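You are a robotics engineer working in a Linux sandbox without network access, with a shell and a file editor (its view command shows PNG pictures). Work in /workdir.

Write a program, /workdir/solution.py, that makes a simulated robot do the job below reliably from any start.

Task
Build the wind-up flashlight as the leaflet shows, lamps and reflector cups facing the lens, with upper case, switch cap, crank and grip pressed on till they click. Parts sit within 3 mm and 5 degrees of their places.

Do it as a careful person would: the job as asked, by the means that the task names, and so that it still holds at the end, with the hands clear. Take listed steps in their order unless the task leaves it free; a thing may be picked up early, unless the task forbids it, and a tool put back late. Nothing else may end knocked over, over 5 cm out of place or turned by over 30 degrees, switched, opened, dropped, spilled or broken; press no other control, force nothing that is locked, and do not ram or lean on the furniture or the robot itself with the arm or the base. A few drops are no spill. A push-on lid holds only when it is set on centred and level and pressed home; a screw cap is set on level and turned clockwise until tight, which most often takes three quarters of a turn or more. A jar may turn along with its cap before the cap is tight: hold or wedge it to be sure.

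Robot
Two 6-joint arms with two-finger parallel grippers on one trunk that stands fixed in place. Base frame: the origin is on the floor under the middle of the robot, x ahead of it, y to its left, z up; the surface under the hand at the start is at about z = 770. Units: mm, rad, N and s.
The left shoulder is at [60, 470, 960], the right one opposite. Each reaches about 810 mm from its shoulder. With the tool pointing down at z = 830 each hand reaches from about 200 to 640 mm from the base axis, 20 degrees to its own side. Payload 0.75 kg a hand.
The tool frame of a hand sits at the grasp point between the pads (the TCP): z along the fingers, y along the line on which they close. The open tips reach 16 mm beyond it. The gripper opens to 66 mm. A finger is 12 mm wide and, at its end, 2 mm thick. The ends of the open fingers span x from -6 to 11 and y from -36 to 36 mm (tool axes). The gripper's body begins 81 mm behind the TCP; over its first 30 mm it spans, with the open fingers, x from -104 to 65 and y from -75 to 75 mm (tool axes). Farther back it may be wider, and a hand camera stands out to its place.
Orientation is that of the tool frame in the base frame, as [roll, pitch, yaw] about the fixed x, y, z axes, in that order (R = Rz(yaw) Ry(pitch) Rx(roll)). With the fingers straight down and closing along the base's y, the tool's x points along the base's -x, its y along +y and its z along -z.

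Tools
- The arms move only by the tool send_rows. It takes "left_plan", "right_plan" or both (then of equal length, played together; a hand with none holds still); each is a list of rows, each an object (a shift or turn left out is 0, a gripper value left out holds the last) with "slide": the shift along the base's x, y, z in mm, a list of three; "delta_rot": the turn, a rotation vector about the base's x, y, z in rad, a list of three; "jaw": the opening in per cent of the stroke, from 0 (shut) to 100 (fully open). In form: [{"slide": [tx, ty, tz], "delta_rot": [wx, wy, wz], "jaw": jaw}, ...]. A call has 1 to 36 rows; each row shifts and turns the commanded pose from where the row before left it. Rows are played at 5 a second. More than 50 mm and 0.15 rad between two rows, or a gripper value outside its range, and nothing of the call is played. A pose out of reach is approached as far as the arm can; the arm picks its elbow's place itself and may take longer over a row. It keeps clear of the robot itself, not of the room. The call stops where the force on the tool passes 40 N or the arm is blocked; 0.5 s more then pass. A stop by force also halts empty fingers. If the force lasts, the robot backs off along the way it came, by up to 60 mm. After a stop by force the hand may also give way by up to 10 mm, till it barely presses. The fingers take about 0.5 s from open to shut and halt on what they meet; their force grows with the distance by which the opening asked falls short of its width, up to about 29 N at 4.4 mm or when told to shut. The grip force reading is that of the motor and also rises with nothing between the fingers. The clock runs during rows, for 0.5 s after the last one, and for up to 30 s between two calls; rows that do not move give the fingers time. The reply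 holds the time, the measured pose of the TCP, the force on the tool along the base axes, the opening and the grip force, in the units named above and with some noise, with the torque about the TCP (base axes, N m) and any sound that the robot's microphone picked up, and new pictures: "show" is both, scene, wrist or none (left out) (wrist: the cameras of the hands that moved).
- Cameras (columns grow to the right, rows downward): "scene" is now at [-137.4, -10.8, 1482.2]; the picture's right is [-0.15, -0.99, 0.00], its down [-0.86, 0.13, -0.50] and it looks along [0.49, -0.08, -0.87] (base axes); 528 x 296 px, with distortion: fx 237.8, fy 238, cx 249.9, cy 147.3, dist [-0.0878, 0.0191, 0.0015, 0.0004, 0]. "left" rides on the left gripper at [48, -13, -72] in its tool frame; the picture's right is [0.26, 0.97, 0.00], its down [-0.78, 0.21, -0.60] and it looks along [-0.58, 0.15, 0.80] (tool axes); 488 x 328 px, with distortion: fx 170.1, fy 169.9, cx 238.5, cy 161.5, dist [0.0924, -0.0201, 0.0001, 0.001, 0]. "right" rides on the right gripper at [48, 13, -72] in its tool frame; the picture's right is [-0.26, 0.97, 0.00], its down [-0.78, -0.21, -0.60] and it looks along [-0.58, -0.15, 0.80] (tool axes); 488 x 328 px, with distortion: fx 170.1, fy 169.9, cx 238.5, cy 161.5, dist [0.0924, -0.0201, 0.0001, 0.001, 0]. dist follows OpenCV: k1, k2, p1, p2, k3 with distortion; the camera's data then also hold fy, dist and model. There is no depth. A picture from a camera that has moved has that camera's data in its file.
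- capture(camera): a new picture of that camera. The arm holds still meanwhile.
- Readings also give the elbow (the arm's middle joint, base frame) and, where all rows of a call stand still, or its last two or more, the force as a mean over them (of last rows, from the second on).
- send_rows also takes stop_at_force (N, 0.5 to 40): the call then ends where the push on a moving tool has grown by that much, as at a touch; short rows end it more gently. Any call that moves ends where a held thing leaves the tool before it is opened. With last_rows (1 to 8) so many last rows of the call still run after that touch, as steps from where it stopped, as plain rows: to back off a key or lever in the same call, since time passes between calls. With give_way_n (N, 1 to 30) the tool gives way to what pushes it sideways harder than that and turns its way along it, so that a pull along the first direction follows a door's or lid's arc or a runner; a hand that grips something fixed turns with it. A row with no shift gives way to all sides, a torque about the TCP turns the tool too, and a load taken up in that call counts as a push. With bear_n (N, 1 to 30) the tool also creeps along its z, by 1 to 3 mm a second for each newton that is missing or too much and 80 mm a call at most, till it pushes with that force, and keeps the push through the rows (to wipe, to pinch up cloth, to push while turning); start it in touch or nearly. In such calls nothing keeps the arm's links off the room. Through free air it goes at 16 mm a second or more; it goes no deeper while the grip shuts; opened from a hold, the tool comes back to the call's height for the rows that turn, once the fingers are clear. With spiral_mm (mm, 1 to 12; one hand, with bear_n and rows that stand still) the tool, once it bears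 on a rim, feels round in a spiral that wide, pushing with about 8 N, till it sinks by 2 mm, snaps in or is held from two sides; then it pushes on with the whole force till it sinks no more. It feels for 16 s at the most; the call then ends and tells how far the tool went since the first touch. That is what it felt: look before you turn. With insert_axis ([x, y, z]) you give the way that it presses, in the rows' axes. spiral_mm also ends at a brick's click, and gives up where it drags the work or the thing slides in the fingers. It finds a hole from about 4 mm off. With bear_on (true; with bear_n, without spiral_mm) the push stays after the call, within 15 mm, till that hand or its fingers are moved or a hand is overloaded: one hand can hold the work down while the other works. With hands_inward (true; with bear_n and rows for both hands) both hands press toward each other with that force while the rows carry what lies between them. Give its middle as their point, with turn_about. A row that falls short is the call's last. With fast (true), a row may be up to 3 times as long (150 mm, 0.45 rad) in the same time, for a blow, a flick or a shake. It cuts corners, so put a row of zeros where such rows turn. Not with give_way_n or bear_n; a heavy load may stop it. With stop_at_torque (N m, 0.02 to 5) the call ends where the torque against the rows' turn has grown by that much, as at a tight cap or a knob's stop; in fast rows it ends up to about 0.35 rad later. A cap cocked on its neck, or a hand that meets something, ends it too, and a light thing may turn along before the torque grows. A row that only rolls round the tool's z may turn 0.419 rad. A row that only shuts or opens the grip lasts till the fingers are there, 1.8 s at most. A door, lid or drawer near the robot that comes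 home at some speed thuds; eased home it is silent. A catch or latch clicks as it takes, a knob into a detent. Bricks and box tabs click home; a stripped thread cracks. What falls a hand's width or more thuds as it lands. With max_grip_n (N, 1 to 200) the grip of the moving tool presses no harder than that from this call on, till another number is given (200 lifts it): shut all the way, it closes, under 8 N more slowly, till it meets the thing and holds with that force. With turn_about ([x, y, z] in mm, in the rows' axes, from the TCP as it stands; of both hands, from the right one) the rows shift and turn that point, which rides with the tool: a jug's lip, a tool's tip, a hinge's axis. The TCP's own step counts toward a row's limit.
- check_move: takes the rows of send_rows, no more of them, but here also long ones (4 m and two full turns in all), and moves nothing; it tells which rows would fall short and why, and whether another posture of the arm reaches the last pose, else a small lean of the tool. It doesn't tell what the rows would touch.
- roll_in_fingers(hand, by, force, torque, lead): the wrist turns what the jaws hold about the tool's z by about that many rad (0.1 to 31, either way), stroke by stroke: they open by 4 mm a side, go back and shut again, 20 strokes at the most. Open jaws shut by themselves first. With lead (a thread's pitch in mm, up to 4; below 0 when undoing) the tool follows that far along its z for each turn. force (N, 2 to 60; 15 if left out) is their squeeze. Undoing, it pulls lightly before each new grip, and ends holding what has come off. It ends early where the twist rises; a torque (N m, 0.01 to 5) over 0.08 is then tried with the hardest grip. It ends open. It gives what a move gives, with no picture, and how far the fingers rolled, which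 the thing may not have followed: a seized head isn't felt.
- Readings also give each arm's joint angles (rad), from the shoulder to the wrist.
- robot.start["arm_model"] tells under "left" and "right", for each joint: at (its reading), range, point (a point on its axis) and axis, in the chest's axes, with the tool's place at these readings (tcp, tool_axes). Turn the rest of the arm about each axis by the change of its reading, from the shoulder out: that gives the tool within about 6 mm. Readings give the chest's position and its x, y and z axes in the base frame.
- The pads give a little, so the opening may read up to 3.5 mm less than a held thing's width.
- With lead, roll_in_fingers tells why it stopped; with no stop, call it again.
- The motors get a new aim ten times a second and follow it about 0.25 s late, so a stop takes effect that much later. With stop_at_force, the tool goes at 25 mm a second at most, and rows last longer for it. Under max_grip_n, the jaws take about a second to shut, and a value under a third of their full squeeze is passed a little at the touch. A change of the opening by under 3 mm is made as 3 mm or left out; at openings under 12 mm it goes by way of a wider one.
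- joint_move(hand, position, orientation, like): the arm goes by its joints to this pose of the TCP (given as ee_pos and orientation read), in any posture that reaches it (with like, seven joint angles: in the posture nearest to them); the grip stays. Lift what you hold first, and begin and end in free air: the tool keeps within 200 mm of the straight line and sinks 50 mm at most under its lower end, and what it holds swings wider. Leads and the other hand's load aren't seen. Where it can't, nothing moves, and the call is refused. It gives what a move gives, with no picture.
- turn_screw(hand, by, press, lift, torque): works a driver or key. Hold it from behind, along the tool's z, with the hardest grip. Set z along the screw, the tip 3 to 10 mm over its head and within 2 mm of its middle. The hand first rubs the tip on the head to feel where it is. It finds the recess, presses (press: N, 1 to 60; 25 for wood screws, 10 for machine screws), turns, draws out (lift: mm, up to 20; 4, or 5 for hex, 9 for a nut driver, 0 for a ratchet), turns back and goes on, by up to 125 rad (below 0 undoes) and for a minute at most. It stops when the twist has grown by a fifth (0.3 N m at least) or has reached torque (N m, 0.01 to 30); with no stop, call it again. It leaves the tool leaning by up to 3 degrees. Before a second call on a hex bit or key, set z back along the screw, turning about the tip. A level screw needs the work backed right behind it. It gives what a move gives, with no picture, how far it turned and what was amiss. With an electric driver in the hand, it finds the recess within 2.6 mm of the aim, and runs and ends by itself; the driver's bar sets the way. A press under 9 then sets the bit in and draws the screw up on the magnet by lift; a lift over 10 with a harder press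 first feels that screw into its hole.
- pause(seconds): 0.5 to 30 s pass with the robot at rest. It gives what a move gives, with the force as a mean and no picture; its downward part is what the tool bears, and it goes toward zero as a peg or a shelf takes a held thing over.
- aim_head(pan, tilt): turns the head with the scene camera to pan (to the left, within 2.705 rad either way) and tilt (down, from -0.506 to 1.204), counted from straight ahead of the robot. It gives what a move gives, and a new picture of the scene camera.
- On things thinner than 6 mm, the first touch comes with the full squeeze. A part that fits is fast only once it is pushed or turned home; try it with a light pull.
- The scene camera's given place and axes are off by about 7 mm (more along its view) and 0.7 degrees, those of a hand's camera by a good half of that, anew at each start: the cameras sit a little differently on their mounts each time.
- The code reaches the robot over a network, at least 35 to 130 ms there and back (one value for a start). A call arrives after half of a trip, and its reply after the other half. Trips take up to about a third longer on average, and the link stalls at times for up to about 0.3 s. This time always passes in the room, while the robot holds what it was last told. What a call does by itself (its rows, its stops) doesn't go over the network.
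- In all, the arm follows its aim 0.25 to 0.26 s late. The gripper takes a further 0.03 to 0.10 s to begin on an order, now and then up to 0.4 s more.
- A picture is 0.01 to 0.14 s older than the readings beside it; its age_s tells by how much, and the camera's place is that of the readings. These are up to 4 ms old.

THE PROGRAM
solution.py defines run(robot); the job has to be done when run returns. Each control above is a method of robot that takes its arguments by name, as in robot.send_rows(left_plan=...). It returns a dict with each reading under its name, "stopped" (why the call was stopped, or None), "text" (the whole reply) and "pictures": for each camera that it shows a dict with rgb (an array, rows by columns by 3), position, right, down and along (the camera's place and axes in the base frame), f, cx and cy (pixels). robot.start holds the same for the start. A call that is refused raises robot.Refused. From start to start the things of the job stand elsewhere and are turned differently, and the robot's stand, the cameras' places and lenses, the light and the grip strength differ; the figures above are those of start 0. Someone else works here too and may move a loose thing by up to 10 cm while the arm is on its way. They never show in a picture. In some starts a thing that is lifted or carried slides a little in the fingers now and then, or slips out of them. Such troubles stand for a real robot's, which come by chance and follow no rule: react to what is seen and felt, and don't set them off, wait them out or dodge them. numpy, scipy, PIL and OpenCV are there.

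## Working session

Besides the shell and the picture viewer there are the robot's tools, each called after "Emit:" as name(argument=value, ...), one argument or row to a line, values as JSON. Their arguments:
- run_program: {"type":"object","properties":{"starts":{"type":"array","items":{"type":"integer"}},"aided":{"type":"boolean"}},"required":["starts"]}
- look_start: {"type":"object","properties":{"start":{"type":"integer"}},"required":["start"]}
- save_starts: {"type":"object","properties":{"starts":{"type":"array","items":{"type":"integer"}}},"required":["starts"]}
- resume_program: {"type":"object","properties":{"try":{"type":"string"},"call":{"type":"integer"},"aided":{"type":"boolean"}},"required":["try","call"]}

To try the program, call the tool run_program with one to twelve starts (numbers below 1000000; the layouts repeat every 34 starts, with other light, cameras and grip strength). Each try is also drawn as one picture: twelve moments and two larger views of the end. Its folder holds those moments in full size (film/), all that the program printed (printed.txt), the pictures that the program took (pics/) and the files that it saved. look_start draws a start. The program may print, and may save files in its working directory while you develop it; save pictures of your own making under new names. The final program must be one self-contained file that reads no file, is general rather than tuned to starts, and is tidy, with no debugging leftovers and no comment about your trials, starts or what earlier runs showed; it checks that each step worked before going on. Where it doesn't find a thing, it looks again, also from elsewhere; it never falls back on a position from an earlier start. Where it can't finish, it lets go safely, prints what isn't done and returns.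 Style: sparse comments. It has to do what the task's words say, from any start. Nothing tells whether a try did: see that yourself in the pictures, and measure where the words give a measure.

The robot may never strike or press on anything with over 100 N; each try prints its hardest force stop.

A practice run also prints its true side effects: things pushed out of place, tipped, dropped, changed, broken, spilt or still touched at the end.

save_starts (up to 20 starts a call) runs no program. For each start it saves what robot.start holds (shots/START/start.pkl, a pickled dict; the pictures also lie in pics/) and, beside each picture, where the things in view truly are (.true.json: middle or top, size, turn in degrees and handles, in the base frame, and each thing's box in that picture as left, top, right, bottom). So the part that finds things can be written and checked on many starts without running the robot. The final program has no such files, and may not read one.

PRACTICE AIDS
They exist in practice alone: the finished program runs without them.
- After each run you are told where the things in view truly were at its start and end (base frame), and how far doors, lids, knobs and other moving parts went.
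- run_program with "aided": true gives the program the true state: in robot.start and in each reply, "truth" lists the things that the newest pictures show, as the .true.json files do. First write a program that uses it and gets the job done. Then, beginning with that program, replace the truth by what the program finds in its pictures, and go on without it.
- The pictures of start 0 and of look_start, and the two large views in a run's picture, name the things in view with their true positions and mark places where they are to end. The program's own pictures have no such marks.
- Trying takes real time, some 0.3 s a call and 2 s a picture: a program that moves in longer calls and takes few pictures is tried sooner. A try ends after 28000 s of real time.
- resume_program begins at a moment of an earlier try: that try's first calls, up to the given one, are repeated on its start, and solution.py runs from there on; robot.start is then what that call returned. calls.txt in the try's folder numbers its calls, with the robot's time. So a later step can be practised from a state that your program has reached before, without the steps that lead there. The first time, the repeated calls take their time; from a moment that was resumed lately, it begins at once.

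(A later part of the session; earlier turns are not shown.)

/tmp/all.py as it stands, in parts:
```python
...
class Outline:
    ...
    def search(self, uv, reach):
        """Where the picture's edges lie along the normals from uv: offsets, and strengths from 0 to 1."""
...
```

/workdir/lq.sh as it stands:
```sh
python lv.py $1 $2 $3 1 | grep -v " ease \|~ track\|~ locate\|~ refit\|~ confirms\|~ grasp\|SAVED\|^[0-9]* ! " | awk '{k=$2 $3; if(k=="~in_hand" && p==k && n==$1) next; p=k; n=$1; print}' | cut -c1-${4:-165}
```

Emit:
run_program(
  starts=[122,124,125,127,128,129,130,133,135,153],
  aided=true,
)

```text
start 122: the program ran to its end; ended at 2175 s after 1074 calls; force stops 0; side effects: none; picture: runs/044_start122/film.png
truly, at the start (base frame, mm): dynamo middle [534.0, -128.0, 782.0], turned -151.0 degrees; storage cell middle [414.0, -15.0, 789.0], turned 101.0 degrees; storage cell middle [495.0, 254.0, 780.0], turned -11.0 degrees; small gear middle [499.0, 186.0, 788.0], turned 79.0 degrees; middle gear middle [517.0, 46.0, 786.0], turned -152.0 degrees; drive gear middle [416.0, 64.0, 792.0], turned -176.0 degrees; lamp board middle [470.0, -215.0, 794.0], turned -90.0 degrees; triple reflector middle [419.0, -188.0, 794.0], turned 1.0 degrees; front lens middle [470.0, -275.0, 794.0], turned -90.0 degrees; upper case middle [362.0, -104.0, 792.0], turned -90.0 degrees; winding crank middle [287.0, -63.0, 777.0], turned 87.0 degrees; assembly board middle [410.0, -80.0, 779.0], turned -90.0 degrees; lower case middle [470.0, -80.0, 796.0], turned -90.0 degrees; flat battery box middle [608.0, -285.0, 791.0], turned -81.0 degrees; untested alkaline battery middle [600.0, -395.0, 779.0], turned -3.0 degrees; untested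 alkaline battery middle [589.0, -417.0, 779.0], turned 157.0 degrees
truly, at the end (base frame, mm): dynamo middle [470.0, -27.0, 795.0], turned -156.0 degrees; storage cell middle [456.0, -113.0, 793.0], turned 69.0 degrees; small gear middle [471.0, -47.0, 805.0], turned -34.0 degrees; middle gear middle [471.0, -71.0, 808.0], turned -146.0 degrees; drive gear middle [471.0, -98.0, 818.0], turned 174.0 degrees; lamp board middle [471.0, -129.0, 798.0], turned -90.0 degrees; triple reflector middle [471.0, -140.0, 798.0], turned -90.0 degrees; front lens middle [471.0, -150.0, 798.0], turned -90.0 degrees; upper case middle [471.0, -79.0, 812.0], turned -89.0 degrees; winding crank middle [474.0, -122.0, 833.0], turned 96.0 degrees; crank grip middle [477.0, -150.0, 843.0], turned 149.0 degrees; new white battery middle [312.0, 420.0, 798.0], turned 147.0 degrees; new white battery middle [312.0, 375.0, 798.0], turned 147.0 degrees; dead battery middle [348.0, 420.0, 798.0], turned 147.0 degrees; dead battery middle [348.0, 375.0, 798.0], turned 147.0 degrees; new white battery middle [312.0, 330.0, 798.0], turned 147.0 degrees
crank: the crank is no longer there
crank: the crank does not find its seat
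The flashlight is built.
dyna:51 firs:50 seco:95 smal:59 midd:52 driv:58 lamp:55 refl:94 lens:53 uppe:72 swit:55 cran:263 grip:54 calls 1074 real 2332 cpu 301

start 124: the program ran to its end; ended at 2555 s after 1055 calls; force stops 0; side effects: none; picture: runs/044_start124/film.png
truly, at the start (base frame, mm): dynamo middle [289.0, -20.0, 786.0], turned -89.0 degrees; storage cell middle [530.0, 168.0, 780.0], turned -36.0 degrees; storage cell middle [415.0, 227.0, 789.0], turned -84.0 degrees; small gear middle [509.0, 240.0, 788.0], turned 15.0 degrees; middle gear middle [304.0, 195.0, 786.0], turned -67.0 degrees; drive gear middle [398.0, 161.0, 792.0], turned 147.0 degrees; lamp board middle [470.0, -165.0, 794.0], turned -90.0 degrees; triple reflector middle [546.0, -280.0, 776.0], turned -11.0 degrees; front lens middle [470.0, -225.0, 794.0], turned -90.0 degrees; upper case middle [360.0, -30.0, 792.0], turned -90.0 degrees; switch cap middle [325.0, -162.0, 783.0], turned -64.0 degrees; winding crank middle [394.0, -214.0, 786.0], turned 70.0 degrees; crank grip middle [330.0, -265.0, 786.0], turned -26.0 degrees; assembly board middle [410.0, -30.0, 779.0], turned -90.0 degrees; lower case middle [470.0, -30.0, 796.0], turned -90.0 degrees; dead battery middle [348.0, 380.0, 798.0], turned 147.0 degrees
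truly, at the end (base frame, mm): dynamo middle [471.0, 22.0, 795.0], turned 3.0 degrees; storage cell middle [486.0, -64.0, 793.0], turned -102.0 degrees; small gear middle [471.0, 2.0, 805.0], turned -46.0 degrees; middle gear middle [471.0, -21.0, 808.0], turned 95.0 degrees; drive gear middle [471.0, -48.0, 818.0], turned -71.0 degrees; lamp board middle [471.0, -79.0, 798.0], turned -90.0 degrees; triple reflector middle [471.0, -90.0, 798.0], turned -90.0 degrees; front lens middle [471.0, -100.0, 798.0], turned -90.0 degrees; upper case middle [471.0, -29.0, 812.0], turned -90.0 degrees; switch cap middle [471.0, -81.0, 824.0], turned -68.0 degrees; winding crank middle [474.0, -72.0, 832.0], turned 97.0 degrees; crank grip middle [478.0, -100.0, 843.0], turned 161.0 degrees; new white battery middle [312.0, 425.0, 798.0], turned 147.0 degrees; dead battery middle [348.0, 425.0, 798.0], turned 147.0 degrees; new white battery middle [312.0, 380.0, 798.0], turned 147.0 degrees; new white battery middle [312.0, 470.0, 798.0], turned 147.0 degrees
truly, parts that move: test key slides from 0 (shut) to 2 (open) mm: -0 at the start, -0 to -0 on the way, -0 at the end; tester contact spring slides from 0 (shut) to 3 (open) mm: -0 at the start, -0 to -0 on the way, -0 at the end
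second cell: the second cell is no longer there
reflector: the reflector cannot be grasped
The flashlight is built.
dyna:54 firs:43 seco:56 smal:53 midd:53 driv:57 lamp:59 refl:297 lens:52 uppe:67 swit:48 cran:105 grip:49 calls 1055 real 2475 cpu 399

start 125: the program ran to its end; ended at 1871 s after 889 calls; force stops 0; side effects: none; picture: runs/044_start125/film.png
truly, at the start (base frame, mm): dynamo middle [256.0, 191.0, 791.0], turned -18.0 degrees; storage cell middle [489.0, 142.0, 777.0], turned -90.0 degrees; storage cell middle [419.0, 255.0, 789.0], turned -1.0 degrees; small gear middle [377.0, 335.0, 779.0], turned 53.0 degrees; middle gear middle [476.0, 213.0, 784.0], turned 159.0 degrees; drive gear middle [359.0, 198.0, 792.0], turned 161.0 degrees; lamp board middle [420.0, -115.0, 794.0], turned -90.0 degrees; triple reflector middle [338.0, -230.0, 794.0], turned 116.0 degrees; front lens middle [420.0, -175.0, 794.0], turned -90.0 degrees; upper case middle [296.0, 21.0, 792.0], turned -71.0 degrees; switch cap middle [257.0, -134.0, 783.0], turned -148.0 degrees; winding crank middle [348.0, -149.0, 786.0], turned -114.0 degrees; crank grip middle [354.0, -89.0, 786.0], turned 114.0 degrees; assembly board middle [360.0, 20.0, 779.0], turned -90.0 degrees; lower case middle [420.0, 20.0, 796.0], turned -90.0 degrees; flashlight leaflet middle [625.0, 107.0, 903.0], turned -90.0 degrees
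truly, at the end (base frame, mm): upper case middle [421.0, 21.0, 812.0], turned -90.0 degrees; switch cap middle [421.0, -31.0, 824.0], turned -135.0 degrees; winding crank middle [421.0, -23.0, 833.0], turned 91.0 degrees; crank grip middle [422.0, -51.0, 843.0], turned 93.0 degrees; dead battery middle [298.0, 430.0, 798.0], turned 147.0 degrees; new white battery middle [262.0, 430.0, 798.0], turned 147.0 degrees; dead battery middle [298.0, 475.0, 798.0], turned 147.0 degrees; new white battery middle [262.0, 475.0, 798.0], turned 147.0 degrees; dead battery middle [298.0, 520.0, 798.0], turned 147.0 degrees; battery stand middle [280.0, 475.0, 781.0], turned -90.0 degrees; new white battery middle [262.0, 520.0, 798.0], turned 147.0 degrees; untested alkaline battery middle [542.0, -356.0, 779.0], turned 17.0 degrees; test battery box middle [542.0, -330.0, 791.0], turned -95.0 degrees; rechargeable battery middle [561.0, -499.0, 779.0], turned -14.0 degrees; rechargeable battery box middle [575.0, -466.0, 791.0], turned -104.0 degrees; rechargeable battery middle [578.0, -441.0, 779.0], turned -38.0 degrees
The flashlight is built.
dyna:48 firs:48 seco:92 smal:47 midd:53 driv:58 lamp:49 refl:89 lens:47 uppe:72 swit:50 cran:103 grip:71 calls 889 real 2051 cpu 256

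start 127: the program ran to its end; ended at 2318 s after 1120 calls; force stops 0; side effects: none; picture: runs/044_start127/film.png
truly, at the start (base frame, mm): dynamo middle [312.0, 85.0, 791.0], turned -73.0 degrees; storage cell middle [511.0, 180.0, 789.0], turned 98.0 degrees; storage cell middle [432.0, 167.0, 789.0], turned 83.0 degrees; small gear middle [426.0, 253.0, 779.0], turned 143.0 degrees; middle gear middle [531.0, 78.0, 782.0], turned 179.0 degrees; drive gear middle [334.0, 210.0, 789.0], turned -70.0 degrees; lamp board middle [470.0, -215.0, 794.0], turned -90.0 degrees; triple reflector middle [399.0, -351.0, 794.0], turned -58.0 degrees; front lens middle [470.0, -275.0, 794.0], turned -90.0 degrees; upper case middle [382.0, 13.0, 792.0], turned -97.0 degrees; switch cap middle [508.0, -189.0, 783.0], turned -113.0 degrees; winding crank middle [335.0, -360.0, 784.0], turned -64.0 degrees; crank grip middle [536.0, -342.0, 777.0], turned 85.0 degrees; dead battery middle [348.0, 330.0, 798.0], turned 147.0 degrees; new white battery middle [312.0, 330.0, 798.0], turned 147.0 degrees; assembly board middle [410.0, -80.0, 779.0], turned -90.0 degrees
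truly, at the end (base frame, mm): dynamo middle [469.0, -29.0, 795.0], turned -67.0 degrees; storage cell middle [454.0, -115.0, 793.0], turned -81.0 degrees; small gear middle [470.0, -49.0, 805.0], turned 5.0 degrees; middle gear middle [469.0, -73.0, 808.0], turned 126.0 degrees; drive gear middle [470.0, -99.0, 818.0], turned 158.0 degrees; lamp board middle [469.0, -131.0, 798.0], turned -90.0 degrees; triple reflector middle [469.0, -141.0, 798.0], turned -90.0 degrees; front lens middle [469.0, -151.0, 798.0], turned -90.0 degrees; upper case middle [469.0, -80.0, 812.0], turned -90.0 degrees; winding crank middle [474.0, -124.0, 832.0], turned 99.0 degrees; crank grip middle [478.0, -151.0, 843.0], turned 152.0 degrees; new white battery middle [312.0, 420.0, 798.0], turned 147.0 degrees; new white battery middle [312.0, 375.0, 798.0], turned 147.0 degrees; dead battery middle [348.0, 420.0, 798.0], turned 147.0 degrees; dead battery middle [348.0, 375.0, 798.0], turned 147.0 degrees; new white battery middle [312.0, 330.0, 798.0], turned 147.0 degrees
crank: the fingers are blocked
The flashlight is built.
dyna:55 firs:88 seco:91 smal:59 midd:47 driv:58 lamp:51 refl:89 lens:51 uppe:189 swit:53 cran:171 grip:55 calls 1120 real 2409 cpu 303

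start 128: the program ran to its end; ended at 2112 s after 983 calls; force stops 0; side effects: none; picture: runs/044_start128/film.png
truly, at the start (base frame, mm): dynamo middle [297.0, 240.0, 791.0], turned 47.0 degrees; storage cell middle [253.0, 221.0, 789.0], turned -46.0 degrees; storage cell middle [365.0, 200.0, 789.0], turned -46.0 degrees; small gear middle [415.0, 266.0, 779.0], turned 8.0 degrees; middle gear middle [267.0, 92.0, 786.0], turned 129.0 degrees; drive gear middle [480.0, 149.0, 789.0], turned 166.0 degrees; lamp board middle [420.0, -165.0, 794.0], turned -90.0 degrees; triple reflector middle [271.0, -239.0, 794.0], turned -28.0 degrees; front lens middle [420.0, -225.0, 794.0], turned -90.0 degrees; upper case middle [310.0, -30.0, 792.0], turned -90.0 degrees; switch cap middle [273.0, -161.0, 783.0], turned -140.0 degrees; winding crank middle [331.0, -160.0, 786.0], turned -64.0 degrees; crank grip middle [372.0, -251.0, 786.0], turned 169.0 degrees; assembly board middle [360.0, -30.0, 779.0], turned -90.0 degrees; lower case middle [420.0, -30.0, 796.0], turned -90.0 degrees; flashlight leaflet middle [619.0, 102.0, 903.0], turned -88.0 degrees
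truly, at the end (base frame, mm): triple reflector middle [419.0, -91.0, 798.0], turned -90.0 degrees; front lens middle [419.0, -101.0, 798.0], turned -90.0 degrees; upper case middle [420.0, -30.0, 812.0], turned -90.0 degrees; winding crank middle [423.0, -73.0, 832.0], turned 97.0 degrees; battery stand middle [280.0, 425.0, 781.0], turned -90.0 degrees; test battery box middle [542.0, -380.0, 791.0], turned -95.0 degrees; untested alkaline battery middle [542.0, -406.0, 779.0], turned 17.0 degrees; untested alkaline battery middle [539.0, -367.0, 779.0], turned 157.0 degrees; untested alkaline battery middle [550.0, -345.0, 779.0], turned -3.0 degrees; rechargeable battery middle [578.0, -491.0, 779.0], turned -38.0 degrees; rechargeable battery box middle [575.0, -516.0, 791.0], turned -104.0 degrees; rechargeable battery middle [576.0, -540.0, 779.0], turned 168.0 degrees; flat battery box middle [558.0, -235.0, 791.0], turned -81.0 degrees; sponge middle [565.0, -630.0, 786.0]; test key middle [660.0, -319.0, 795.0], slid to -0.0 (shut 0.0, open 2.0)
truly, parts that move: test key slides from 0 (shut) to 2 (open) mm: -0 at the start, -0 to -0 on the way, -0 at the end
crank: the fingers are blocked
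crank: the fingers are blocked
The flashlight is built.
dyna:58 firs:47 seco:44 smal:52 midd:54 driv:63 lamp:53 refl:55 lens:90 uppe:75 swit:56 cran:220 grip:55 calls 983 real 2313 cpu 276

start 129: the program ran to its end; ended at 1654 s after 813 calls; force stops 0; side effects: none; picture: runs/044_start129/film.png
truly, at the start (base frame, mm): dynamo middle [272.0, 95.0, 791.0], turned 56.0 degrees; storage cell middle [270.0, 222.0, 789.0], turned -179.0 degrees; storage cell middle [439.0, 240.0, 789.0], turned 126.0 degrees; small gear middle [365.0, 141.0, 788.0], turned -170.0 degrees; middle gear middle [486.0, -89.0, 781.0], turned -15.0 degrees; drive gear middle [318.0, 225.0, 792.0], turned 174.0 degrees; lamp board middle [420.0, -165.0, 794.0], turned -90.0 degrees; triple reflector middle [358.0, -195.0, 794.0], turned -172.0 degrees; front lens middle [420.0, -225.0, 794.0], turned -90.0 degrees; upper case middle [310.0, -30.0, 792.0], turned -90.0 degrees; switch cap middle [261.0, -208.0, 783.0], turned -64.0 degrees; winding crank middle [287.0, -287.0, 786.0], turned 9.0 degrees; crank grip middle [380.0, -269.0, 786.0], turned 15.0 degrees; assembly board middle [360.0, -30.0, 779.0], turned -90.0 degrees; lower case middle [420.0, -30.0, 796.0], turned -90.0 degrees; flashlight leaflet middle [626.0, 87.0, 903.0], turned -90.0 degrees
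truly, at the end (base frame, mm): dynamo middle [420.0, 22.0, 795.0], turned 99.0 degrees; storage cell middle [405.0, -64.0, 793.0], turned 1.0 degrees; storage cell middle [436.0, -64.0, 793.0], turned -11.0 degrees; small gear middle [420.0, 2.0, 805.0], turned -154.0 degrees; middle gear middle [420.0, -22.0, 808.0], turned 72.0 degrees; drive gear middle [421.0, -49.0, 818.0], turned -37.0 degrees; lamp board middle [420.0, -80.0, 798.0], turned -90.0 degrees; triple reflector middle [420.0, -91.0, 798.0], turned -90.0 degrees; front lens middle [420.0, -101.0, 798.0], turned -90.0 degrees; upper case middle [420.0, -30.0, 812.0], turned -90.0 degrees; switch cap middle [420.0, -82.0, 824.0], turned -87.0 degrees; winding crank middle [423.0, -74.0, 833.0], turned 95.0 degrees; crank grip middle [426.0, -101.0, 843.0], turned 126.0 degrees; battery stand middle [280.0, 425.0, 781.0], turned -90.0 degrees; test battery box middle [542.0, -380.0, 791.0], turned -95.0 degrees; untested alkaline battery middle [542.0, -406.0, 779.0], turned 17.0 degrees
The flashlight is built.
dyna:52 firs:40 seco:50 smal:60 midd:54 driv:60 lamp:61 refl:46 lens:48 uppe:66 swit:56 cran:104 grip:54 calls 813 real 1782 cpu 215

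start 130: the program ran to its end; ended at 1709 s after 849 calls; force stops 0; side effects: none; picture: runs/044_start130/film.png
truly, at the start (base frame, mm): dynamo middle [352.0, 249.0, 791.0], turned -153.0 degrees; storage cell middle [454.0, 247.0, 789.0], turned 56.0 degrees; storage cell middle [518.0, 149.0, 789.0], turned -4.0 degrees; small gear middle [553.0, 293.0, 779.0], turned 30.0 degrees; middle gear middle [391.0, 103.0, 786.0], turned -145.0 degrees; drive gear middle [386.0, 171.0, 792.0], turned -157.0 degrees; lamp board middle [520.0, -165.0, 794.0], turned -90.0 degrees; triple reflector middle [555.0, -326.0, 791.0], turned -37.0 degrees; front lens middle [520.0, -225.0, 794.0], turned -90.0 degrees; upper case middle [410.0, -30.0, 792.0], turned -90.0 degrees; switch cap middle [444.0, -240.0, 783.0], turned -55.0 degrees; winding crank middle [362.0, -208.0, 786.0], turned 81.0 degrees; crank grip middle [497.0, -197.0, 786.0], turned -80.0 degrees; new white battery middle [362.0, 380.0, 798.0], turned 147.0 degrees; dead battery middle [398.0, 380.0, 798.0], turned 147.0 degrees; assembly board middle [460.0, -30.0, 779.0], turned -90.0 degrees
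truly, at the end (base frame, mm): dynamo middle [519.0, 23.0, 795.0], turned 33.0 degrees; storage cell middle [505.0, -64.0, 793.0], turned -64.0 degrees; storage cell middle [535.0, -64.0, 793.0], turned 57.0 degrees; small gear middle [520.0, 2.0, 805.0], turned 37.0 degrees; middle gear middle [520.0, -22.0, 808.0], turned -157.0 degrees; drive gear middle [520.0, -48.0, 818.0], turned -29.0 degrees; lamp board middle [520.0, -79.0, 798.0], turned -89.0 degrees; triple reflector middle [520.0, -90.0, 798.0], turned -89.0 degrees; front lens middle [520.0, -101.0, 798.0], turned -90.0 degrees; upper case middle [520.0, -30.0, 812.0], turned -90.0 degrees; switch cap middle [519.0, -82.0, 824.0], turned -78.0 degrees; winding crank middle [520.0, -73.0, 833.0], turned 90.0 degrees; crank grip middle [520.0, -101.0, 843.0], turned -94.0 degrees; new white battery middle [362.0, 425.0, 798.0], turned 147.0 degrees; new white battery middle [362.0, 470.0, 798.0], turned 147.0 degrees; new white battery middle [362.0, 380.0, 798.0], turned 147.0 degrees
The flashlight is built.
dyna:50 firs:46 seco:46 smal:47 midd:52 driv:63 lamp:59 refl:53 lens:52 uppe:100 swit:56 cran:107 grip:53 calls 849 real 1891 cpu 249

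start 133: the program ran to its end; ended at 2029 s after 1078 calls; force stops 0; side effects: none; picture: runs/044_start133/film.png
truly, at the start (base frame, mm): dynamo middle [483.0, 17.0, 782.0], turned 120.0 degrees; storage cell middle [351.0, 363.0, 780.0], turned 6.0 degrees; storage cell middle [443.0, 282.0, 789.0], turned 149.0 degrees; small gear middle [374.0, 277.0, 788.0], turned -52.0 degrees; middle gear middle [343.0, 197.0, 786.0], turned 44.0 degrees; drive gear middle [476.0, 195.0, 790.0], turned -156.0 degrees; lamp board middle [420.0, -65.0, 794.0], turned -90.0 degrees; triple reflector middle [358.0, -82.0, 794.0], turned -92.0 degrees; front lens middle [420.0, -125.0, 794.0], turned -90.0 degrees; upper case middle [310.0, 70.0, 792.0], turned -90.0 degrees; switch cap middle [366.0, 42.0, 783.0], turned -109.0 degrees; winding crank middle [300.0, -201.0, 785.0], turned 126.0 degrees; crank grip middle [362.0, -122.0, 786.0], turned -21.0 degrees; assembly board middle [360.0, 70.0, 779.0], turned -90.0 degrees; lower case middle [420.0, 70.0, 796.0], turned -90.0 degrees; flat battery box middle [558.0, -135.0, 791.0], turned -81.0 degrees
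truly, at the end (base frame, mm): upper case middle [420.0, 70.0, 812.0], turned -89.0 degrees; switch cap middle [421.0, 18.0, 824.0], turned -136.0 degrees; winding crank middle [416.0, 27.0, 832.0], turned 83.0 degrees; crank grip middle [413.0, -1.0, 843.0], turned 152.0 degrees; dead battery middle [298.0, 480.0, 798.0], turned 147.0 degrees; new white battery middle [262.0, 480.0, 798.0], turned 147.0 degrees; dead battery middle [298.0, 525.0, 798.0], turned 147.0 degrees; new white battery middle [262.0, 525.0, 798.0], turned 147.0 degrees; battery stand middle [280.0, 525.0, 781.0], turned -90.0 degrees; dead battery middle [298.0, 570.0, 798.0], turned 147.0 degrees; new white battery middle [262.0, 570.0, 798.0], turned 147.0 degrees; rechargeable battery middle [561.0, -449.0, 779.0], turned -14.0 degrees; rechargeable battery box middle [575.0, -416.0, 791.0], turned -104.0 degrees; rechargeable battery middle [576.0, -440.0, 779.0], turned 168.0 degrees; sponge middle [565.0, -530.0, 786.0]; rechargeable battery middle [578.0, -391.0, 779.0], turned -38.0 degrees
upper case: the upper case does not find its seat
upper case: the upper case does not find its seat
The flashlight is built.
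dyna:50 firs:48 seco:50 smal:49 midd:51 driv:63 lamp:58 refl:52 lens:51 uppe:320 swit:50 cran:109 grip:64 calls 1078 real 2274 cpu 260

start 135: the program ran to its end; ended at 1855 s after 910 calls; force stops 0; side effects: none; picture: runs/044_start135/film.png
truly, at the start (base frame, mm): dynamo middle [290.0, 245.0, 791.0], turned -18.0 degrees; storage cell middle [242.0, 135.0, 780.0], turned 60.0 degrees; storage cell middle [392.0, 391.0, 780.0], turned 123.0 degrees; small gear middle [440.0, 387.0, 779.0], turned -18.0 degrees; middle gear middle [469.0, 326.0, 786.0], turned -90.0 degrees; drive gear middle [483.0, 275.0, 788.0], turned -95.0 degrees; lamp board middle [420.0, -65.0, 794.0], turned -90.0 degrees; triple reflector middle [370.0, -30.0, 794.0], turned -104.0 degrees; front lens middle [420.0, -125.0, 794.0], turned -90.0 degrees; upper case middle [310.0, 70.0, 792.0], turned -90.0 degrees; switch cap middle [242.0, -133.0, 774.0], turned 74.0 degrees; winding crank middle [369.0, -187.0, 786.0], turned -10.0 degrees; crank grip middle [239.0, -165.0, 777.0], turned 178.0 degrees; assembly board middle [360.0, 70.0, 779.0], turned -90.0 degrees; dead battery middle [298.0, 480.0, 798.0], turned 147.0 degrees; lower case middle [420.0, 70.0, 796.0], turned -90.0 degrees
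truly, at the end (base frame, mm): upper case middle [421.0, 71.0, 812.0], turned -88.0 degrees; switch cap middle [422.0, 19.0, 824.0], turned -54.0 degrees; winding crank middle [420.0, 27.0, 833.0], turned 89.0 degrees; crank grip middle [420.0, -1.0, 843.0], turned 36.0 degrees; new white battery middle [262.0, 480.0, 798.0], turned 147.0 degrees; dead battery middle [298.0, 525.0, 798.0], turned 147.0 degrees; new white battery middle [262.0, 525.0, 798.0], turned 147.0 degrees; battery stand middle [280.0, 525.0, 781.0], turned -90.0 degrees; dead battery middle [298.0, 570.0, 798.0], turned 147.0 degrees; new white battery middle [262.0, 570.0, 798.0], turned 147.0 degrees; rechargeable battery middle [561.0, -449.0, 779.0], turned -14.0 degrees; rechargeable battery box middle [575.0, -416.0, 791.0], turned -104.0 degrees; rechargeable battery middle [576.0, -440.0, 779.0], turned 168.0 degrees; sponge middle [565.0, -530.0, 786.0]; test battery box middle [542.0, -280.0, 791.0], turned -95.0 degrees; rechargeable battery middle [578.0, -391.0, 779.0], turned -38.0 degrees
truly, parts that move: test key slides from 0 (shut) to 2 (open) mm: -0 at the start, -0 to -0 on the way, -0 at the end
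The flashlight is built.
dyna:51 firs:52 seco:45 smal:48 midd:51 driv:49 lamp:57 refl:65 lens:55 uppe:86 swit:57 cran:113 grip:118 calls 910 real 2045 cpu 249

start 153: the program ran to its end; ended at 2144 s after 1047 calls; force stops 0; side effects: none; picture: runs/044_start153/film.png
truly, at the start (base frame, mm): dynamo middle [337.0, 272.0, 791.0], turned 162.0 degrees; storage cell middle [420.0, 114.0, 789.0], turned 89.0 degrees; storage cell middle [419.0, 315.0, 789.0], turned 151.0 degrees; small gear middle [442.0, 257.0, 788.0], turned -90.0 degrees; middle gear middle [327.0, 213.0, 786.0], turned -154.0 degrees; drive gear middle [294.0, 336.0, 790.0], turned -122.0 degrees; lamp board middle [470.0, -65.0, 794.0], turned -90.0 degrees; triple reflector middle [543.0, -182.0, 776.0], turned 170.0 degrees; front lens middle [470.0, -125.0, 794.0], turned -90.0 degrees; upper case middle [335.0, 88.0, 792.0], turned 88.0 degrees; switch cap middle [472.0, -181.0, 783.0], turned 39.0 degrees; winding crank middle [343.0, -65.0, 786.0], turned -149.0 degrees; crank grip middle [535.0, -71.0, 777.0], turned 102.0 degrees; assembly board middle [410.0, 70.0, 779.0], turned -90.0 degrees; lower case middle [470.0, 70.0, 796.0], turned -90.0 degrees; flat battery box middle [608.0, -135.0, 791.0], turned -81.0 degrees
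truly, at the end (base frame, mm): upper case middle [471.0, 71.0, 812.0], turned -91.0 degrees; switch cap middle [470.0, 19.0, 824.0], turned 2.0 degrees; winding crank middle [471.0, 28.0, 833.0], turned 90.0 degrees; crank grip middle [471.0, 0.0, 843.0], turned -160.0 degrees; new white battery middle [312.0, 525.0, 798.0], turned 147.0 degrees; battery stand middle [330.0, 525.0, 781.0], turned -90.0 degrees; dead battery middle [348.0, 570.0, 798.0], turned 147.0 degrees; untested alkaline battery middle [592.0, -306.0, 779.0], turned 17.0 degrees; test battery box middle [592.0, -280.0, 791.0], turned -95.0 degrees; rechargeable battery box middle [625.0, -416.0, 791.0], turned -104.0 degrees; rechargeable battery middle [626.0, -440.0, 779.0], turned 168.0 degrees; sponge middle [615.0, -530.0, 786.0]; flashlight leaflet middle [647.0, 248.0, 903.0], turned -92.0 degrees; assembly board middle [410.0, 71.0, 779.0], turned -90.0 degrees
truly, parts that move: test key slides from 0 (shut) to 2 (open) mm: -0 at the start, -0 to -0 on the way, -0 at the end
The flashlight is built.
dyna:46 firs:45 seco:44 smal:52 midd:48 driv:54 lamp:48 refl:120 lens:70 uppe:75 swit:57 cran:149 grip:145 calls 1047 real 2357 cpu 285
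```

```bash
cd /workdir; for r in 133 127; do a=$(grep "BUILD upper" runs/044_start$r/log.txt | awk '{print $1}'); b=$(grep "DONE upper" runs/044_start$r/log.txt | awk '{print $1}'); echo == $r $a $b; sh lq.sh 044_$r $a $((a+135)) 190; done
```

```text
== 133 527 847
527 < track True first cell@33.9,15.0,13.6 t1 TRUE 33.0,15.0,14.0 t0 mis 0.1,-0.5,0.7
527 < track True second cell@33.5,-15.3,13.5 t0 TRUE 33.0,-15.0,14.0 t0 mis 0.3,-0.6,0.5
527 < track True drive gear@17.8,-0.3,39.4 t0 TRUE 17.0,0.0,39.0 t0 mis 0.1,0.3,0.1
527 < track True lamp board@49.6,-0.5,20.1 t0 TRUE 49.0,0.0,19.0 t0 mis 0.7,1.0,0.2
527 < track True reflector@60.1,0.4,19.9 t0 TRUE 60.0,0.0,19.0 t0 mis 0.6,0.9,0.5
527 < track True lens@70.3,0.4,19.8 t0 TRUE 70.0,0.0,19.0 t0 mis 0.8,0.8,0.4
527 ==== BUILD upper case robot time 1083 real 1224 cpu 151 MB 342
534 ~ inspect upper case sup 0.48/0.18 n1255 at 0.1,-110.3,13.6 t0.2  TRUE -0.0,-110.0,13.0 t0
534 ~ right_way_round upper case sup 0.48/0.18 n1246 at 0.1,-110.3,13.5 t0 odds 3.17
534 < inspect True upper case@0.1,-110.3,13.5 t0 TRUE -0.0,-110.0,13.0 t0
534 > grasp left upper case@0.1,-110.3,13.5 t0 T(-1.3,0.0,23.9 l8) . 0.00
541 l lower 0.6,-110.3,20.4 z 20.4|1 19.0|2 16.5|2 13.1|1 10.9|2 9.1|2 > 1.4,-110.5 w61.8
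548 l grip 1.3,-109.8,9.1 z 9.1|6 > 1.3,-109.8 w55.0
553 ~ in_hand upper case sup 0.39/0.18 n323 at -1.6,2.0,72.3 t0.4  TRUE -2.0,3.0,72.0 t1
555 ~ in_hand upper case sup 0.32/0.18 n323 at -0.2,-2.4,56.8 t0.4  TRUE -1.0,-2.0,56.0 t1
555 > hook_over left -47.4,0.2,30.4 49.7,-0.1,20.1 0.00
559 l lower 0.2,3.2,47.0 z 47.0|1 44.6|4 44.6|3 43.4|4 42.5|6 > 0.4,3.6 w55.0
567 l lower 1.0,-1.8,42.3 z 42.3|2 39.4|5 39.1|8 > 0.4,-1.4 w55.0
569 < hook_over False
576 ~ in_hand upper case sup 0.36/0.18 n335 at -1.6,-1.3,69.8 t4.8  TRUE -2.0,-1.0,69.0 t5
578 ~ in_hand upper case sup 0.29/0.18 n335 at 1.9,1.1,58.6 t0.5  TRUE 1.0,1.0,58.0 t1
578 > hook_over left -49.2,0.3,25.6 49.7,-0.1,20.1 0.00
582 l lower -1.0,-4.9,45.8 z 45.8|0 43.1|2 42.3|3 42.1|5 > -0.2,-3.9 w55.0
589 l lower 0.7,0.9,41.7 z 41.7|7 > 0.7,0.9 w55.0
589 < hook_over False
594 ~ in_hand upper case sup 0.26/0.18 n337 at -3.2,1.7,67.6 t0.5  TRUE -4.0,2.0,67.0 t1
596 ~ in_hand upper case sup 0.35/0.18 n336 at -0.6,-1.9,56.4 t0.2  TRUE -1.0,-1.0,56.0 t0
596 > hook_over left -49.4,0.3,25.7 49.7,-0.1,20.1 0.00
604 l lower 1.2,3.4,49.1 z 49.1|1 46.9|0 43.9|0 43.0|7 43.1|3 42.9|4 42.9|3 43.0|6 > -0.6,-0.8 w55.0
611 < hook_over False
615 PRINT upper case: the upper case does not find its seat
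616 l grip -0.3,-2.6,47.1 z 47.1|-2 > -0.3,-2.6 w55.0
621 l lower -25.7,-111.3,17.0 z 17.0|0 15.2|2 11.9|1 9.4|4 9.2|5 8.8|10 > -25.1,-111.8 w55.0
629 l grip -25.4,-113.1,8.8 z 8.8|1 > -25.4,-113.1 w62.1
639 ~ inspect upper case sup 0.36/0.18 n1368 at -24.9,-112.2,13.4 t0.2  TRUE -25.0,-112.0,13.0 t0
639 ~ right_way_round upper case sup 0.36/0.18 n1363 at -24.9,-112.2,13.4 t0 odds 5.53
639 < inspect True upper case@-24.9,-112.2,13.4 t0 TRUE -25.0,-112.0,13.0 t0
639 > grasp left upper case@-24.9,-112.2,13.4 t0 T(0.4,0.0,24.0 l0) . 0.00
645 l lower -24.2,-111.8,20.0 z 20.0|1 18.6|2 16.1|1 13.5|2 12.0|1 9.1|2 > -25.3,-112.5 w61.9
652 l grip -24.8,-112.1,8.8 z 8.8|6 > -24.8,-112.1 w55.0
657 ~ in_hand upper case sup 0.32/0.18 n342 at -0.1,3.3,71.6 t0.2  TRUE -1.0,4.0,71.0 t0
659 ~ in_hand upper case sup 0.31/0.18 n343 at -0.4,-1.5,58.2 t0.3  TRUE -1.0,-1.0,58.0 t0
659 > hook_over left -49.8,0.1,24.2 49.7,-0.1,20.1 0.00
== 127 644 833
644 < track True first cell@34.8,14.6,13.8 t1 TRUE 36.0,14.0,14.0 t0 mis 0.2,-0.3,0.9
644 < track True second cell@34.9,-16.3,13.7 t0 TRUE 35.0,-16.0,14.0 t0 mis 0.6,-0.4,0.3
644 < track True drive gear@18.7,-0.6,39.0 t0 TRUE 19.0,-1.0,39.0 t0 mis 0.2,-0.2,0.2
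644 < track True lamp board@51.2,-0.7,21.4 t2 TRUE 51.0,-2.0,19.0 t0 mis 0.4,2.3,1.7
644 < track True reflector@60.8,-0.0,20.3 t1 TRUE 61.0,0.0,19.0 t0 mis 0.8,1.3,0.7
644 < track True lens@71.3,-1.8,19.7 t1 TRUE 71.0,-2.0,19.0 t0 mis 1.1,0.6,0.9
644 ==== BUILD upper case robot time 1433 real 1553 cpu 211 MB 370
652 ~ inspect upper case sup 0.47/0.18 n1202 at -93.7,-88.1,13.5 t0.0  TRUE -93.0,-88.0,13.0 t0
652 ~ right_way_round upper case sup 0.47/0.18 n1201 at -93.7,-88.1,13.5 t0 odds 1.47
652 < inspect True upper case@-93.7,-88.1,13.5 t0 TRUE -93.0,-88.0,13.0 t0
652 > grasp right upper case@-93.7,-88.1,13.5 t0 T(2.9,0.0,23.7 l15) . 0.00
662 r lower -94.1,-88.3,22.2 z 22.2|1 16.6|0 15.8|2 13.8|2 12.3|2 10.5|2 8.6|2 > -93.6,-88.1 w61.4
669 r grip -93.9,-87.8,8.4 z 8.4|7 > -93.9,-87.8 w55.1
674 ~ in_hand upper case sup 0.24/0.18 n311 at 1.6,0.6,70.8 t0.4  TRUE 2.0,1.0,70.0 t0
676 ~ in_hand upper case sup 0.27/0.18 n311 at -0.6,-3.0,57.1 t0.2  TRUE 0.0,-3.0,56.0 t0
676 > hook_over right 51.7,0.2,10.8 50.4,-0.7,20.1 0.00
680 r lower -1.8,-2.7,49.5 z 49.5|1 47.7|2 46.3|3 43.7|4 > 0.0,-4.8 w55.1
687 r lower -0.6,0.1,41.0 z 41.0|4 39.1|4 39.1|7 > -0.6,1.5 w55.1
694 r lower 1.5,0.9,31.8 z 31.8|5 31.1|9 > 1.4,1.2 w55.1
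695 < hook_over True
696 r lower 1.3,1.3,31.1 z 31.1|12 > 1.3,1.3 w55.1
697 r push 1.1,1.3,31.0 z 31.0|8 31.2|7 30.6|14 29.9|16 29.6|21 28.8|28 28.5|28 28.4|28 27.1|30 26.8|19 26.9|10 26.9|8 26.9|4 > 3.6,1.5 w54.8
709 < push False
710 r grip 3.4,1.7,26.9 z 26.9|-0 > 3.4,1.7 w58.7
727 < track True upper case@2.8,0.6,35.7 t7 TRUE 4.0,0.0,35.0 t7 mis 2.8,3.0,6.8
727 > press upper case@2.8,0.6,35.7 t7
727 < press False
727 > grasp right upper case@2.8,0.6,35.7 t7 T(21.3,0.0,23.9 l8) . 0.00
736 r lower 20.9,0.4,47.4 z 47.4|1 44.5|0 41.2|1 38.3|1 36.1|2 34.7|2 32.8|1 > 22.8,1.3 w62.0
743 r grip 23.0,1.4,32.2 z 32.2|2 > 23.0,1.4 w55.4
750 ~ in_hand upper case sup 0.27/0.18 n367 at 2.5,-1.8,66.8 t0.3  TRUE 4.0,-2.0,67.0 t0
755 ~ in_hand upper case sup 0.30/0.18 n368 at -1.7,0.3,61.3 t0.4  TRUE -1.0,0.0,61.0 t1
755 > hook_over right 31.1,0.2,20.7 50.5,-0.8,20.0 0.00
758 r lower 20.9,-4.9,47.5 z 47.5|-0 45.3|0 43.2|1 > 21.0,-5.3 w55.4
762 r lower 20.8,-0.0,42.2 z 42.2|4 42.2|8 > 19.1,0.6 w55.4
763 < hook_over False
771 ~ in_hand upper case sup 0.30/0.18 n369 at 2.4,-1.3,68.0 t0.4  TRUE 4.0,-2.0,67.0 t0
773 ~ in_hand upper case sup 0.36/0.18 n367 at 0.3,-1.3,57.4 t0.2  TRUE 1.0,-2.0,57.0 t0
773 > hook_over right 31.2,0.2,20.5 50.5,-0.8,20.0 0.00
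776 r lower 20.2,-4.7,48.7 z 48.7|-0 46.7|1 43.3|0 > 21.8,-5.0 w55.4
```

```bash
cd /workdir; cat > t68.py <<'EOF'
import re,sys,glob
for fn in sorted(glob.glob('/workdir/runs/%s*/log.txt'%sys.argv[1])):
    on=False; last=''
    for l in open(fn):
        if '~ in_hand upper' in l: last=l
        if '> hook_over' in l:
            on=True; w=l.split(); pt=[float(x) for x in w[4].split(',')]; g=[float(x) for x in w[5].split(',')]; out=[]; prev=None
            m=re.search(r'at (\S+) .*TRUE (\S+)',last)
            d=[round(float(a)-float(b),1) for a,b in zip(m[2].split(','),m[1].split(','))] if m else ''
            head='%s %s %s gy%.1f err%s:'%(fn.split('/')[3][9:],w[0],w[3][0],g[1],d)
        elif on and re.search(r'< hook_over|! hook_over',l):
            print(head,' '.join(out),l.split()[-1]); on=False
        elif on:
            m=re.search(r'\. \w (\w+) \d+ pad (\S+) w\S+ F(\S+)',l)
            if m:
                p=[float(x) for x in m[2].split(',')]; F=m[3].split(',')[2]
                if p[2]<47.5: out.append('%s%.0f,%.1f,%.1f|%s'%('' if m[1]==prev else m[1][:2]+':',p[0],p[1]-g[1],p[2]-28,F))
                prev=m[1] if p[2]<47.5 else None
EOF
python t68.py 044 | cut -c1-330
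```

```text
122 653 r gy-0.1 err[-0.8, -0.1, -1.3]: lo:1,-0.1,18.6|-0 1,0.0,17.2|0 li:2,2.3,16.2|0 se:-1,0.4,15.5|0 1,-0.7,12.5|0 -0,1.2,16.3|-1 lo:1,-0.3,13.3|-0 -0,-0.8,11.4|2 -0,-0.3,10.1|1 -0,-0.4,9.7|7 True
124 804 r gy0.3 err[-0.1, 0.0, -1.1]: lo:20,-4.3,17.5|0 19,-3.7,16.1|2 se:20,-0.2,15.1|0 19,0.2,14.8|2 18,0.1,15.5|-1 lo:19,-0.1,13.5|1 18,0.1,13.0|2 18,0.2,11.1|1 19,0.1,8.6|1 li:20,2.0,8.0|-2 se:20,1.4,9.2|-0 20,0.0,6.6|-1 18,-0.1,9.0|0 lo:18,0.5,8.3|1 19,0.1,6.4|2 19,-0.3,3.4|1 18,0.2,2.6|7 True
125 616 l gy0.1 err[-0.3, 0.5, -0.4]: se:-0,-4.0,19.0|-0 lo:0,-4.6,17.9|1 -1,-2.7,15.7|0 1,-3.7,15.7|2 1,-3.7,14.9|3 se:2,1.3,14.7|1 0,1.2,15.2|-0 lo:1,1.4,13.8|1 -0,0.9,10.1|0 -0,1.1,6.8|1 li:0,2.3,9.3|-0 se:0,0.4,6.9|-0 lo:0,-0.1,4.2|1 1,0.4,3.0|1 1,0.7,2.6|4 1,0.6,2.2|7 True
127 676 r gy-0.7 err[0.6, 0.0, -1.0]: lo:-1,-3.3,18.3|3 0,-4.1,15.7|4 se:-3,-1.7,15.7|3 -2,-0.6,15.7|4 -2,-0.1,15.6|1 lo:-1,0.8,13.0|4 -1,1.6,11.1|4 -1,2.2,11.1|7 li:3,3.4,8.4|3 se:3,3.2,7.8|4 1,2.2,6.2|3 1,2.0,6.2|4 lo:2,1.6,3.8|5 1,1.9,3.1|9 True
127 755 r gy-0.8 err[0.6, -0.2, -0.6]: lo:21,-4.3,17.3|0 21,-4.5,15.2|1 se:21,0.6,14.3|3 lo:21,0.8,14.2|4 19,1.4,14.2|8 False
127 773 r gy-0.8 err[0.7, -0.7, -0.4]: lo:21,-4.1,18.7|1 22,-4.2,15.3|0 se:21,0.9,14.6|2 lo:19,1.5,14.4|4 19,1.5,14.1|8 False
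127 790 r gy-0.8 err[0.7, -0.1, -1.2]: lo:21,-4.4,18.3|-1 21,-3.3,17.0|1 20,-3.5,15.7|2 se:20,1.7,14.7|1 20,1.5,15.5|0 21,1.6,15.5|-1 lo:22,0.4,12.0|0 20,0.7,11.6|1 20,0.0,7.7|1 li:20,0.0,6.9|1 lo:20,-0.2,4.5|1 20,0.6,2.6|1 20,0.8,1.9|6 True
128 603 r gy-0.2 err[0.6, -0.6, -1.1]: lo:-2,2.7,16.5|1 -1,2.5,15.3|2 se:-0,0.1,16.4|-2 -2,-0.4,16.6|1 -1,-1.7,13.0|0 lo:-0,-1.6,9.5|-1 -2,-1.7,9.3|0 -2,-1.6,8.0|1 li:-0,-1.1,5.0|-1 se:-1,-0.9,5.5|-3 -1,-0.2,7.2|-2 lo:-2,0.6,6.4|-1 -1,0.2,4.0|-2 -1,0.1,2.7|2 -1,0.2,2.9|5 -2,0.2,2.6|7 True
129 551 r gy-0.6 err[-0.3, -0.3, -1.0]: lo:-0,3.5,19.0|0 -0,3.8,17.9|1 0,3.3,15.6|2 se:-0,-0.3,16.1|-1 -0,-0.6,15.9|-1 0,-0.9,15.0|-1 lo:0,-0.9,13.0|-0 1,-0.9,10.0|0 -0,-0.7,9.9|1 -0,-0.9,8.0|-0 li:-1,-1.8,6.1|-3 se:1,0.3,6.1|-2 0,0.4,7.6|-2 lo:0,-0.7,4.5|-2 0,-0.3,2.8|2 0,0.2,2.7|4 -0,0.0,2.4|7 True
130 563 r gy0.2 err[-0.3, 0.5, -1.0]: lo:17,-3.7,18.2|4 17,-3.6,16.6|3 se:17,-2.3,16.5|2 16,-0.1,16.8|1 17,1.0,16.9|2 lo:17,1.6,15.3|4 17,1.2,14.6|6 False
130 584 r gy0.2 err[-0.8, 0.5, -0.2]: lo:16,-2.9,19.1|0 16,-2.6,19.0|2 17,-2.9,16.8|1 se:16,0.6,15.5|1 17,1.1,14.5|1 17,1.0,15.3|-0 lo:17,1.2,14.8|1 17,1.2,12.2|0 17,1.2,10.8|2 16,1.1,9.6|1 li:19,1.2,7.3|0 se:15,-0.3,7.2|1 17,0.8,7.7|0 lo:16,0.9,6.5|0 17,0.1,3.5|-0 16,0.6,2.8|4 16,0.8,2.5|7 True
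133 555 l gy-0.1 err[-1.0, 0.3, -0.6]: lo:0,3.3,19.0|1 1,3.3,16.6|4 1,3.3,16.6|3 1,3.3,15.4|4 0,3.7,14.5|6 se:-1,2.2,15.1|0 -0,-1.1,16.0|-2 0,-1.9,16.2|-1 lo:1,-1.7,14.3|2 0,-1.8,11.4|5 0,-1.3,11.1|8 False
133 578 l gy-0.1 err[-1.5, -0.1, -0.3]: lo:-1,-4.8,17.8|0 -0,-4.4,15.1|2 -0,-4.0,14.3|3 -0,-3.8,14.1|5 se:2,-0.3,14.3|3 1,-0.1,14.2|0 1,0.4,14.4|0 lo:1,1.0,13.7|7 False
133 596 l gy-0.1 err[-0.7, 0.9, -0.2]: lo:-1,4.0,18.9|0 -1,3.3,15.9|0 -1,3.1,15.0|7 -1,1.5,15.1|3 -1,0.0,14.9|4 -1,-0.4,14.9|3 -1,-0.7,15.0|6 False
133 659 l gy-0.1 err[-0.9, 0.5, 0.1]: lo:-1,-3.8,17.7|-1 -0,-3.7,15.9|1 -1,-3.3,14.4|4 se:-0,-1.0,14.4|1 0,-0.3,14.3|3 0,0.2,14.2|5 lo:1,1.0,13.5|11 False
133 682 l gy-0.1 err[-0.1, -0.2, -0.6]: lo:-1,-4.4,17.5|-0 -0,-3.2,16.5|2 -0,-3.7,14.7|1 -0,-3.2,14.3|4 se:1,-1.8,14.2|4 1,-0.8,14.2|5 0,2.1,13.8|5 lo:0,2.3,13.4|9 False
133 702 l gy-0.1 err[-0.3, 0.1, -0.3]: lo:-1,-4.2,17.1|-0 -2,-3.5,14.1|3 se:-0,1.3,14.0|2 0,1.4,14.2|1 -0,1.4,14.1|0 lo:-0,1.4,13.8|6 False
133 765 l gy-0.1 err[0.0, 0.4, -0.6]: se:-21,-3.4,19.0|0 lo:-21,-3.3,17.5|-0 -22,-3.7,14.3|1 -21,-3.5,13.1|2 -20,-3.1,12.8|5 -20,-3.1,12.8|6 se:-20,1.0,12.8|4 -20,1.3,12.8|5 -20,1.4,12.8|4 lo:-19,2.5,12.0|8 False
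133 784 l gy-0.1 err[-0.7, -0.2, -0.6]: se:-21,-5.0,18.6|-1 -21,-4.1,19.0|-1 -21,-3.6,19.3|-1 lo:-20,-3.1,17.9|0 -21,-3.8,15.1|0 -21,-3.5,12.7|4 se:-20,1.8,12.6|4 -20,1.7,12.6|1 lo:-20,1.8,12.7|4 -21,1.9,11.8|7 False
133 803 l gy-0.1 err[-0.3, 0.2, -0.8]: lo:-20,-3.6,18.3|0 -22,-4.1,15.2|1 -20,-2.8,13.5|0 se:-22,1.0,12.9|0 -20,1.2,13.5|0 -20,1.1,13.3|-1 lo:-21,1.2,11.2|1 -20,1.1,9.6|1 -22,-0.5,6.0|-0 li:-21,0.6,8.7|0 se:-21,-0.5,5.9|2 lo:-21,-0.1,4.2|1 -20,0.0,2.6|0 -20,-0.1,1.0|6 -20,0.0,0.7|10 True
135 555 l gy0.7 err[-0.3, 1.7, -1.0]: lo:-0,3.7,16.8|1 0,4.4,16.2|5 0,4.0,16.2|5 0,3.8,15.6|5 se:0,-1.6,15.9|-1 lo:0,-1.1,15.7|5 0,-1.5,15.6|5 1,-0.4,15.4|8 False
135 575 l gy0.7 err[-0.8, 1.5, -0.4]: lo:-0,-3.8,18.8|1 1,-3.4,17.4|3 -0,-4.0,14.8|2 se:1,-0.9,15.9|-0 1,-0.4,15.4|1 1,-0.2,14.3|1 lo:2,0.2,12.2|1 0,0.4,9.8|4 0,0.3,8.3|5 li:-2,1.0,8.3|0 se:-2,0.7,7.3|0 -1,0.5,7.1|1 -0,0.5,7.1|-1 lo:0,0.0,6.1|2 0,-0.9,3.6|2 0,-0.9,2.7|6 True
153 610 l gy-0.2 err[-0.3, 0.2, -1.0]: lo:1,4.1,19.0|0 0,3.0,16.2|0 1,3.7,14.4|0 se:1,-0.9,15.9|-3 0,-1.0,13.5|-2 -0,-1.2,13.3|-2 lo:0,-1.7,10.5|-2 0,-1.9,7.9|-2 li:1,-0.3,7.4|-2 se:0,-0.3,5.7|-1 0,1.2,5.6|-2 0,0.4,5.2|-2 lo:0,-0.3,3.0|-1 1,0.0,1.5|2 2,0.5,1.6|3 2,0.8,0.7|8 True
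```

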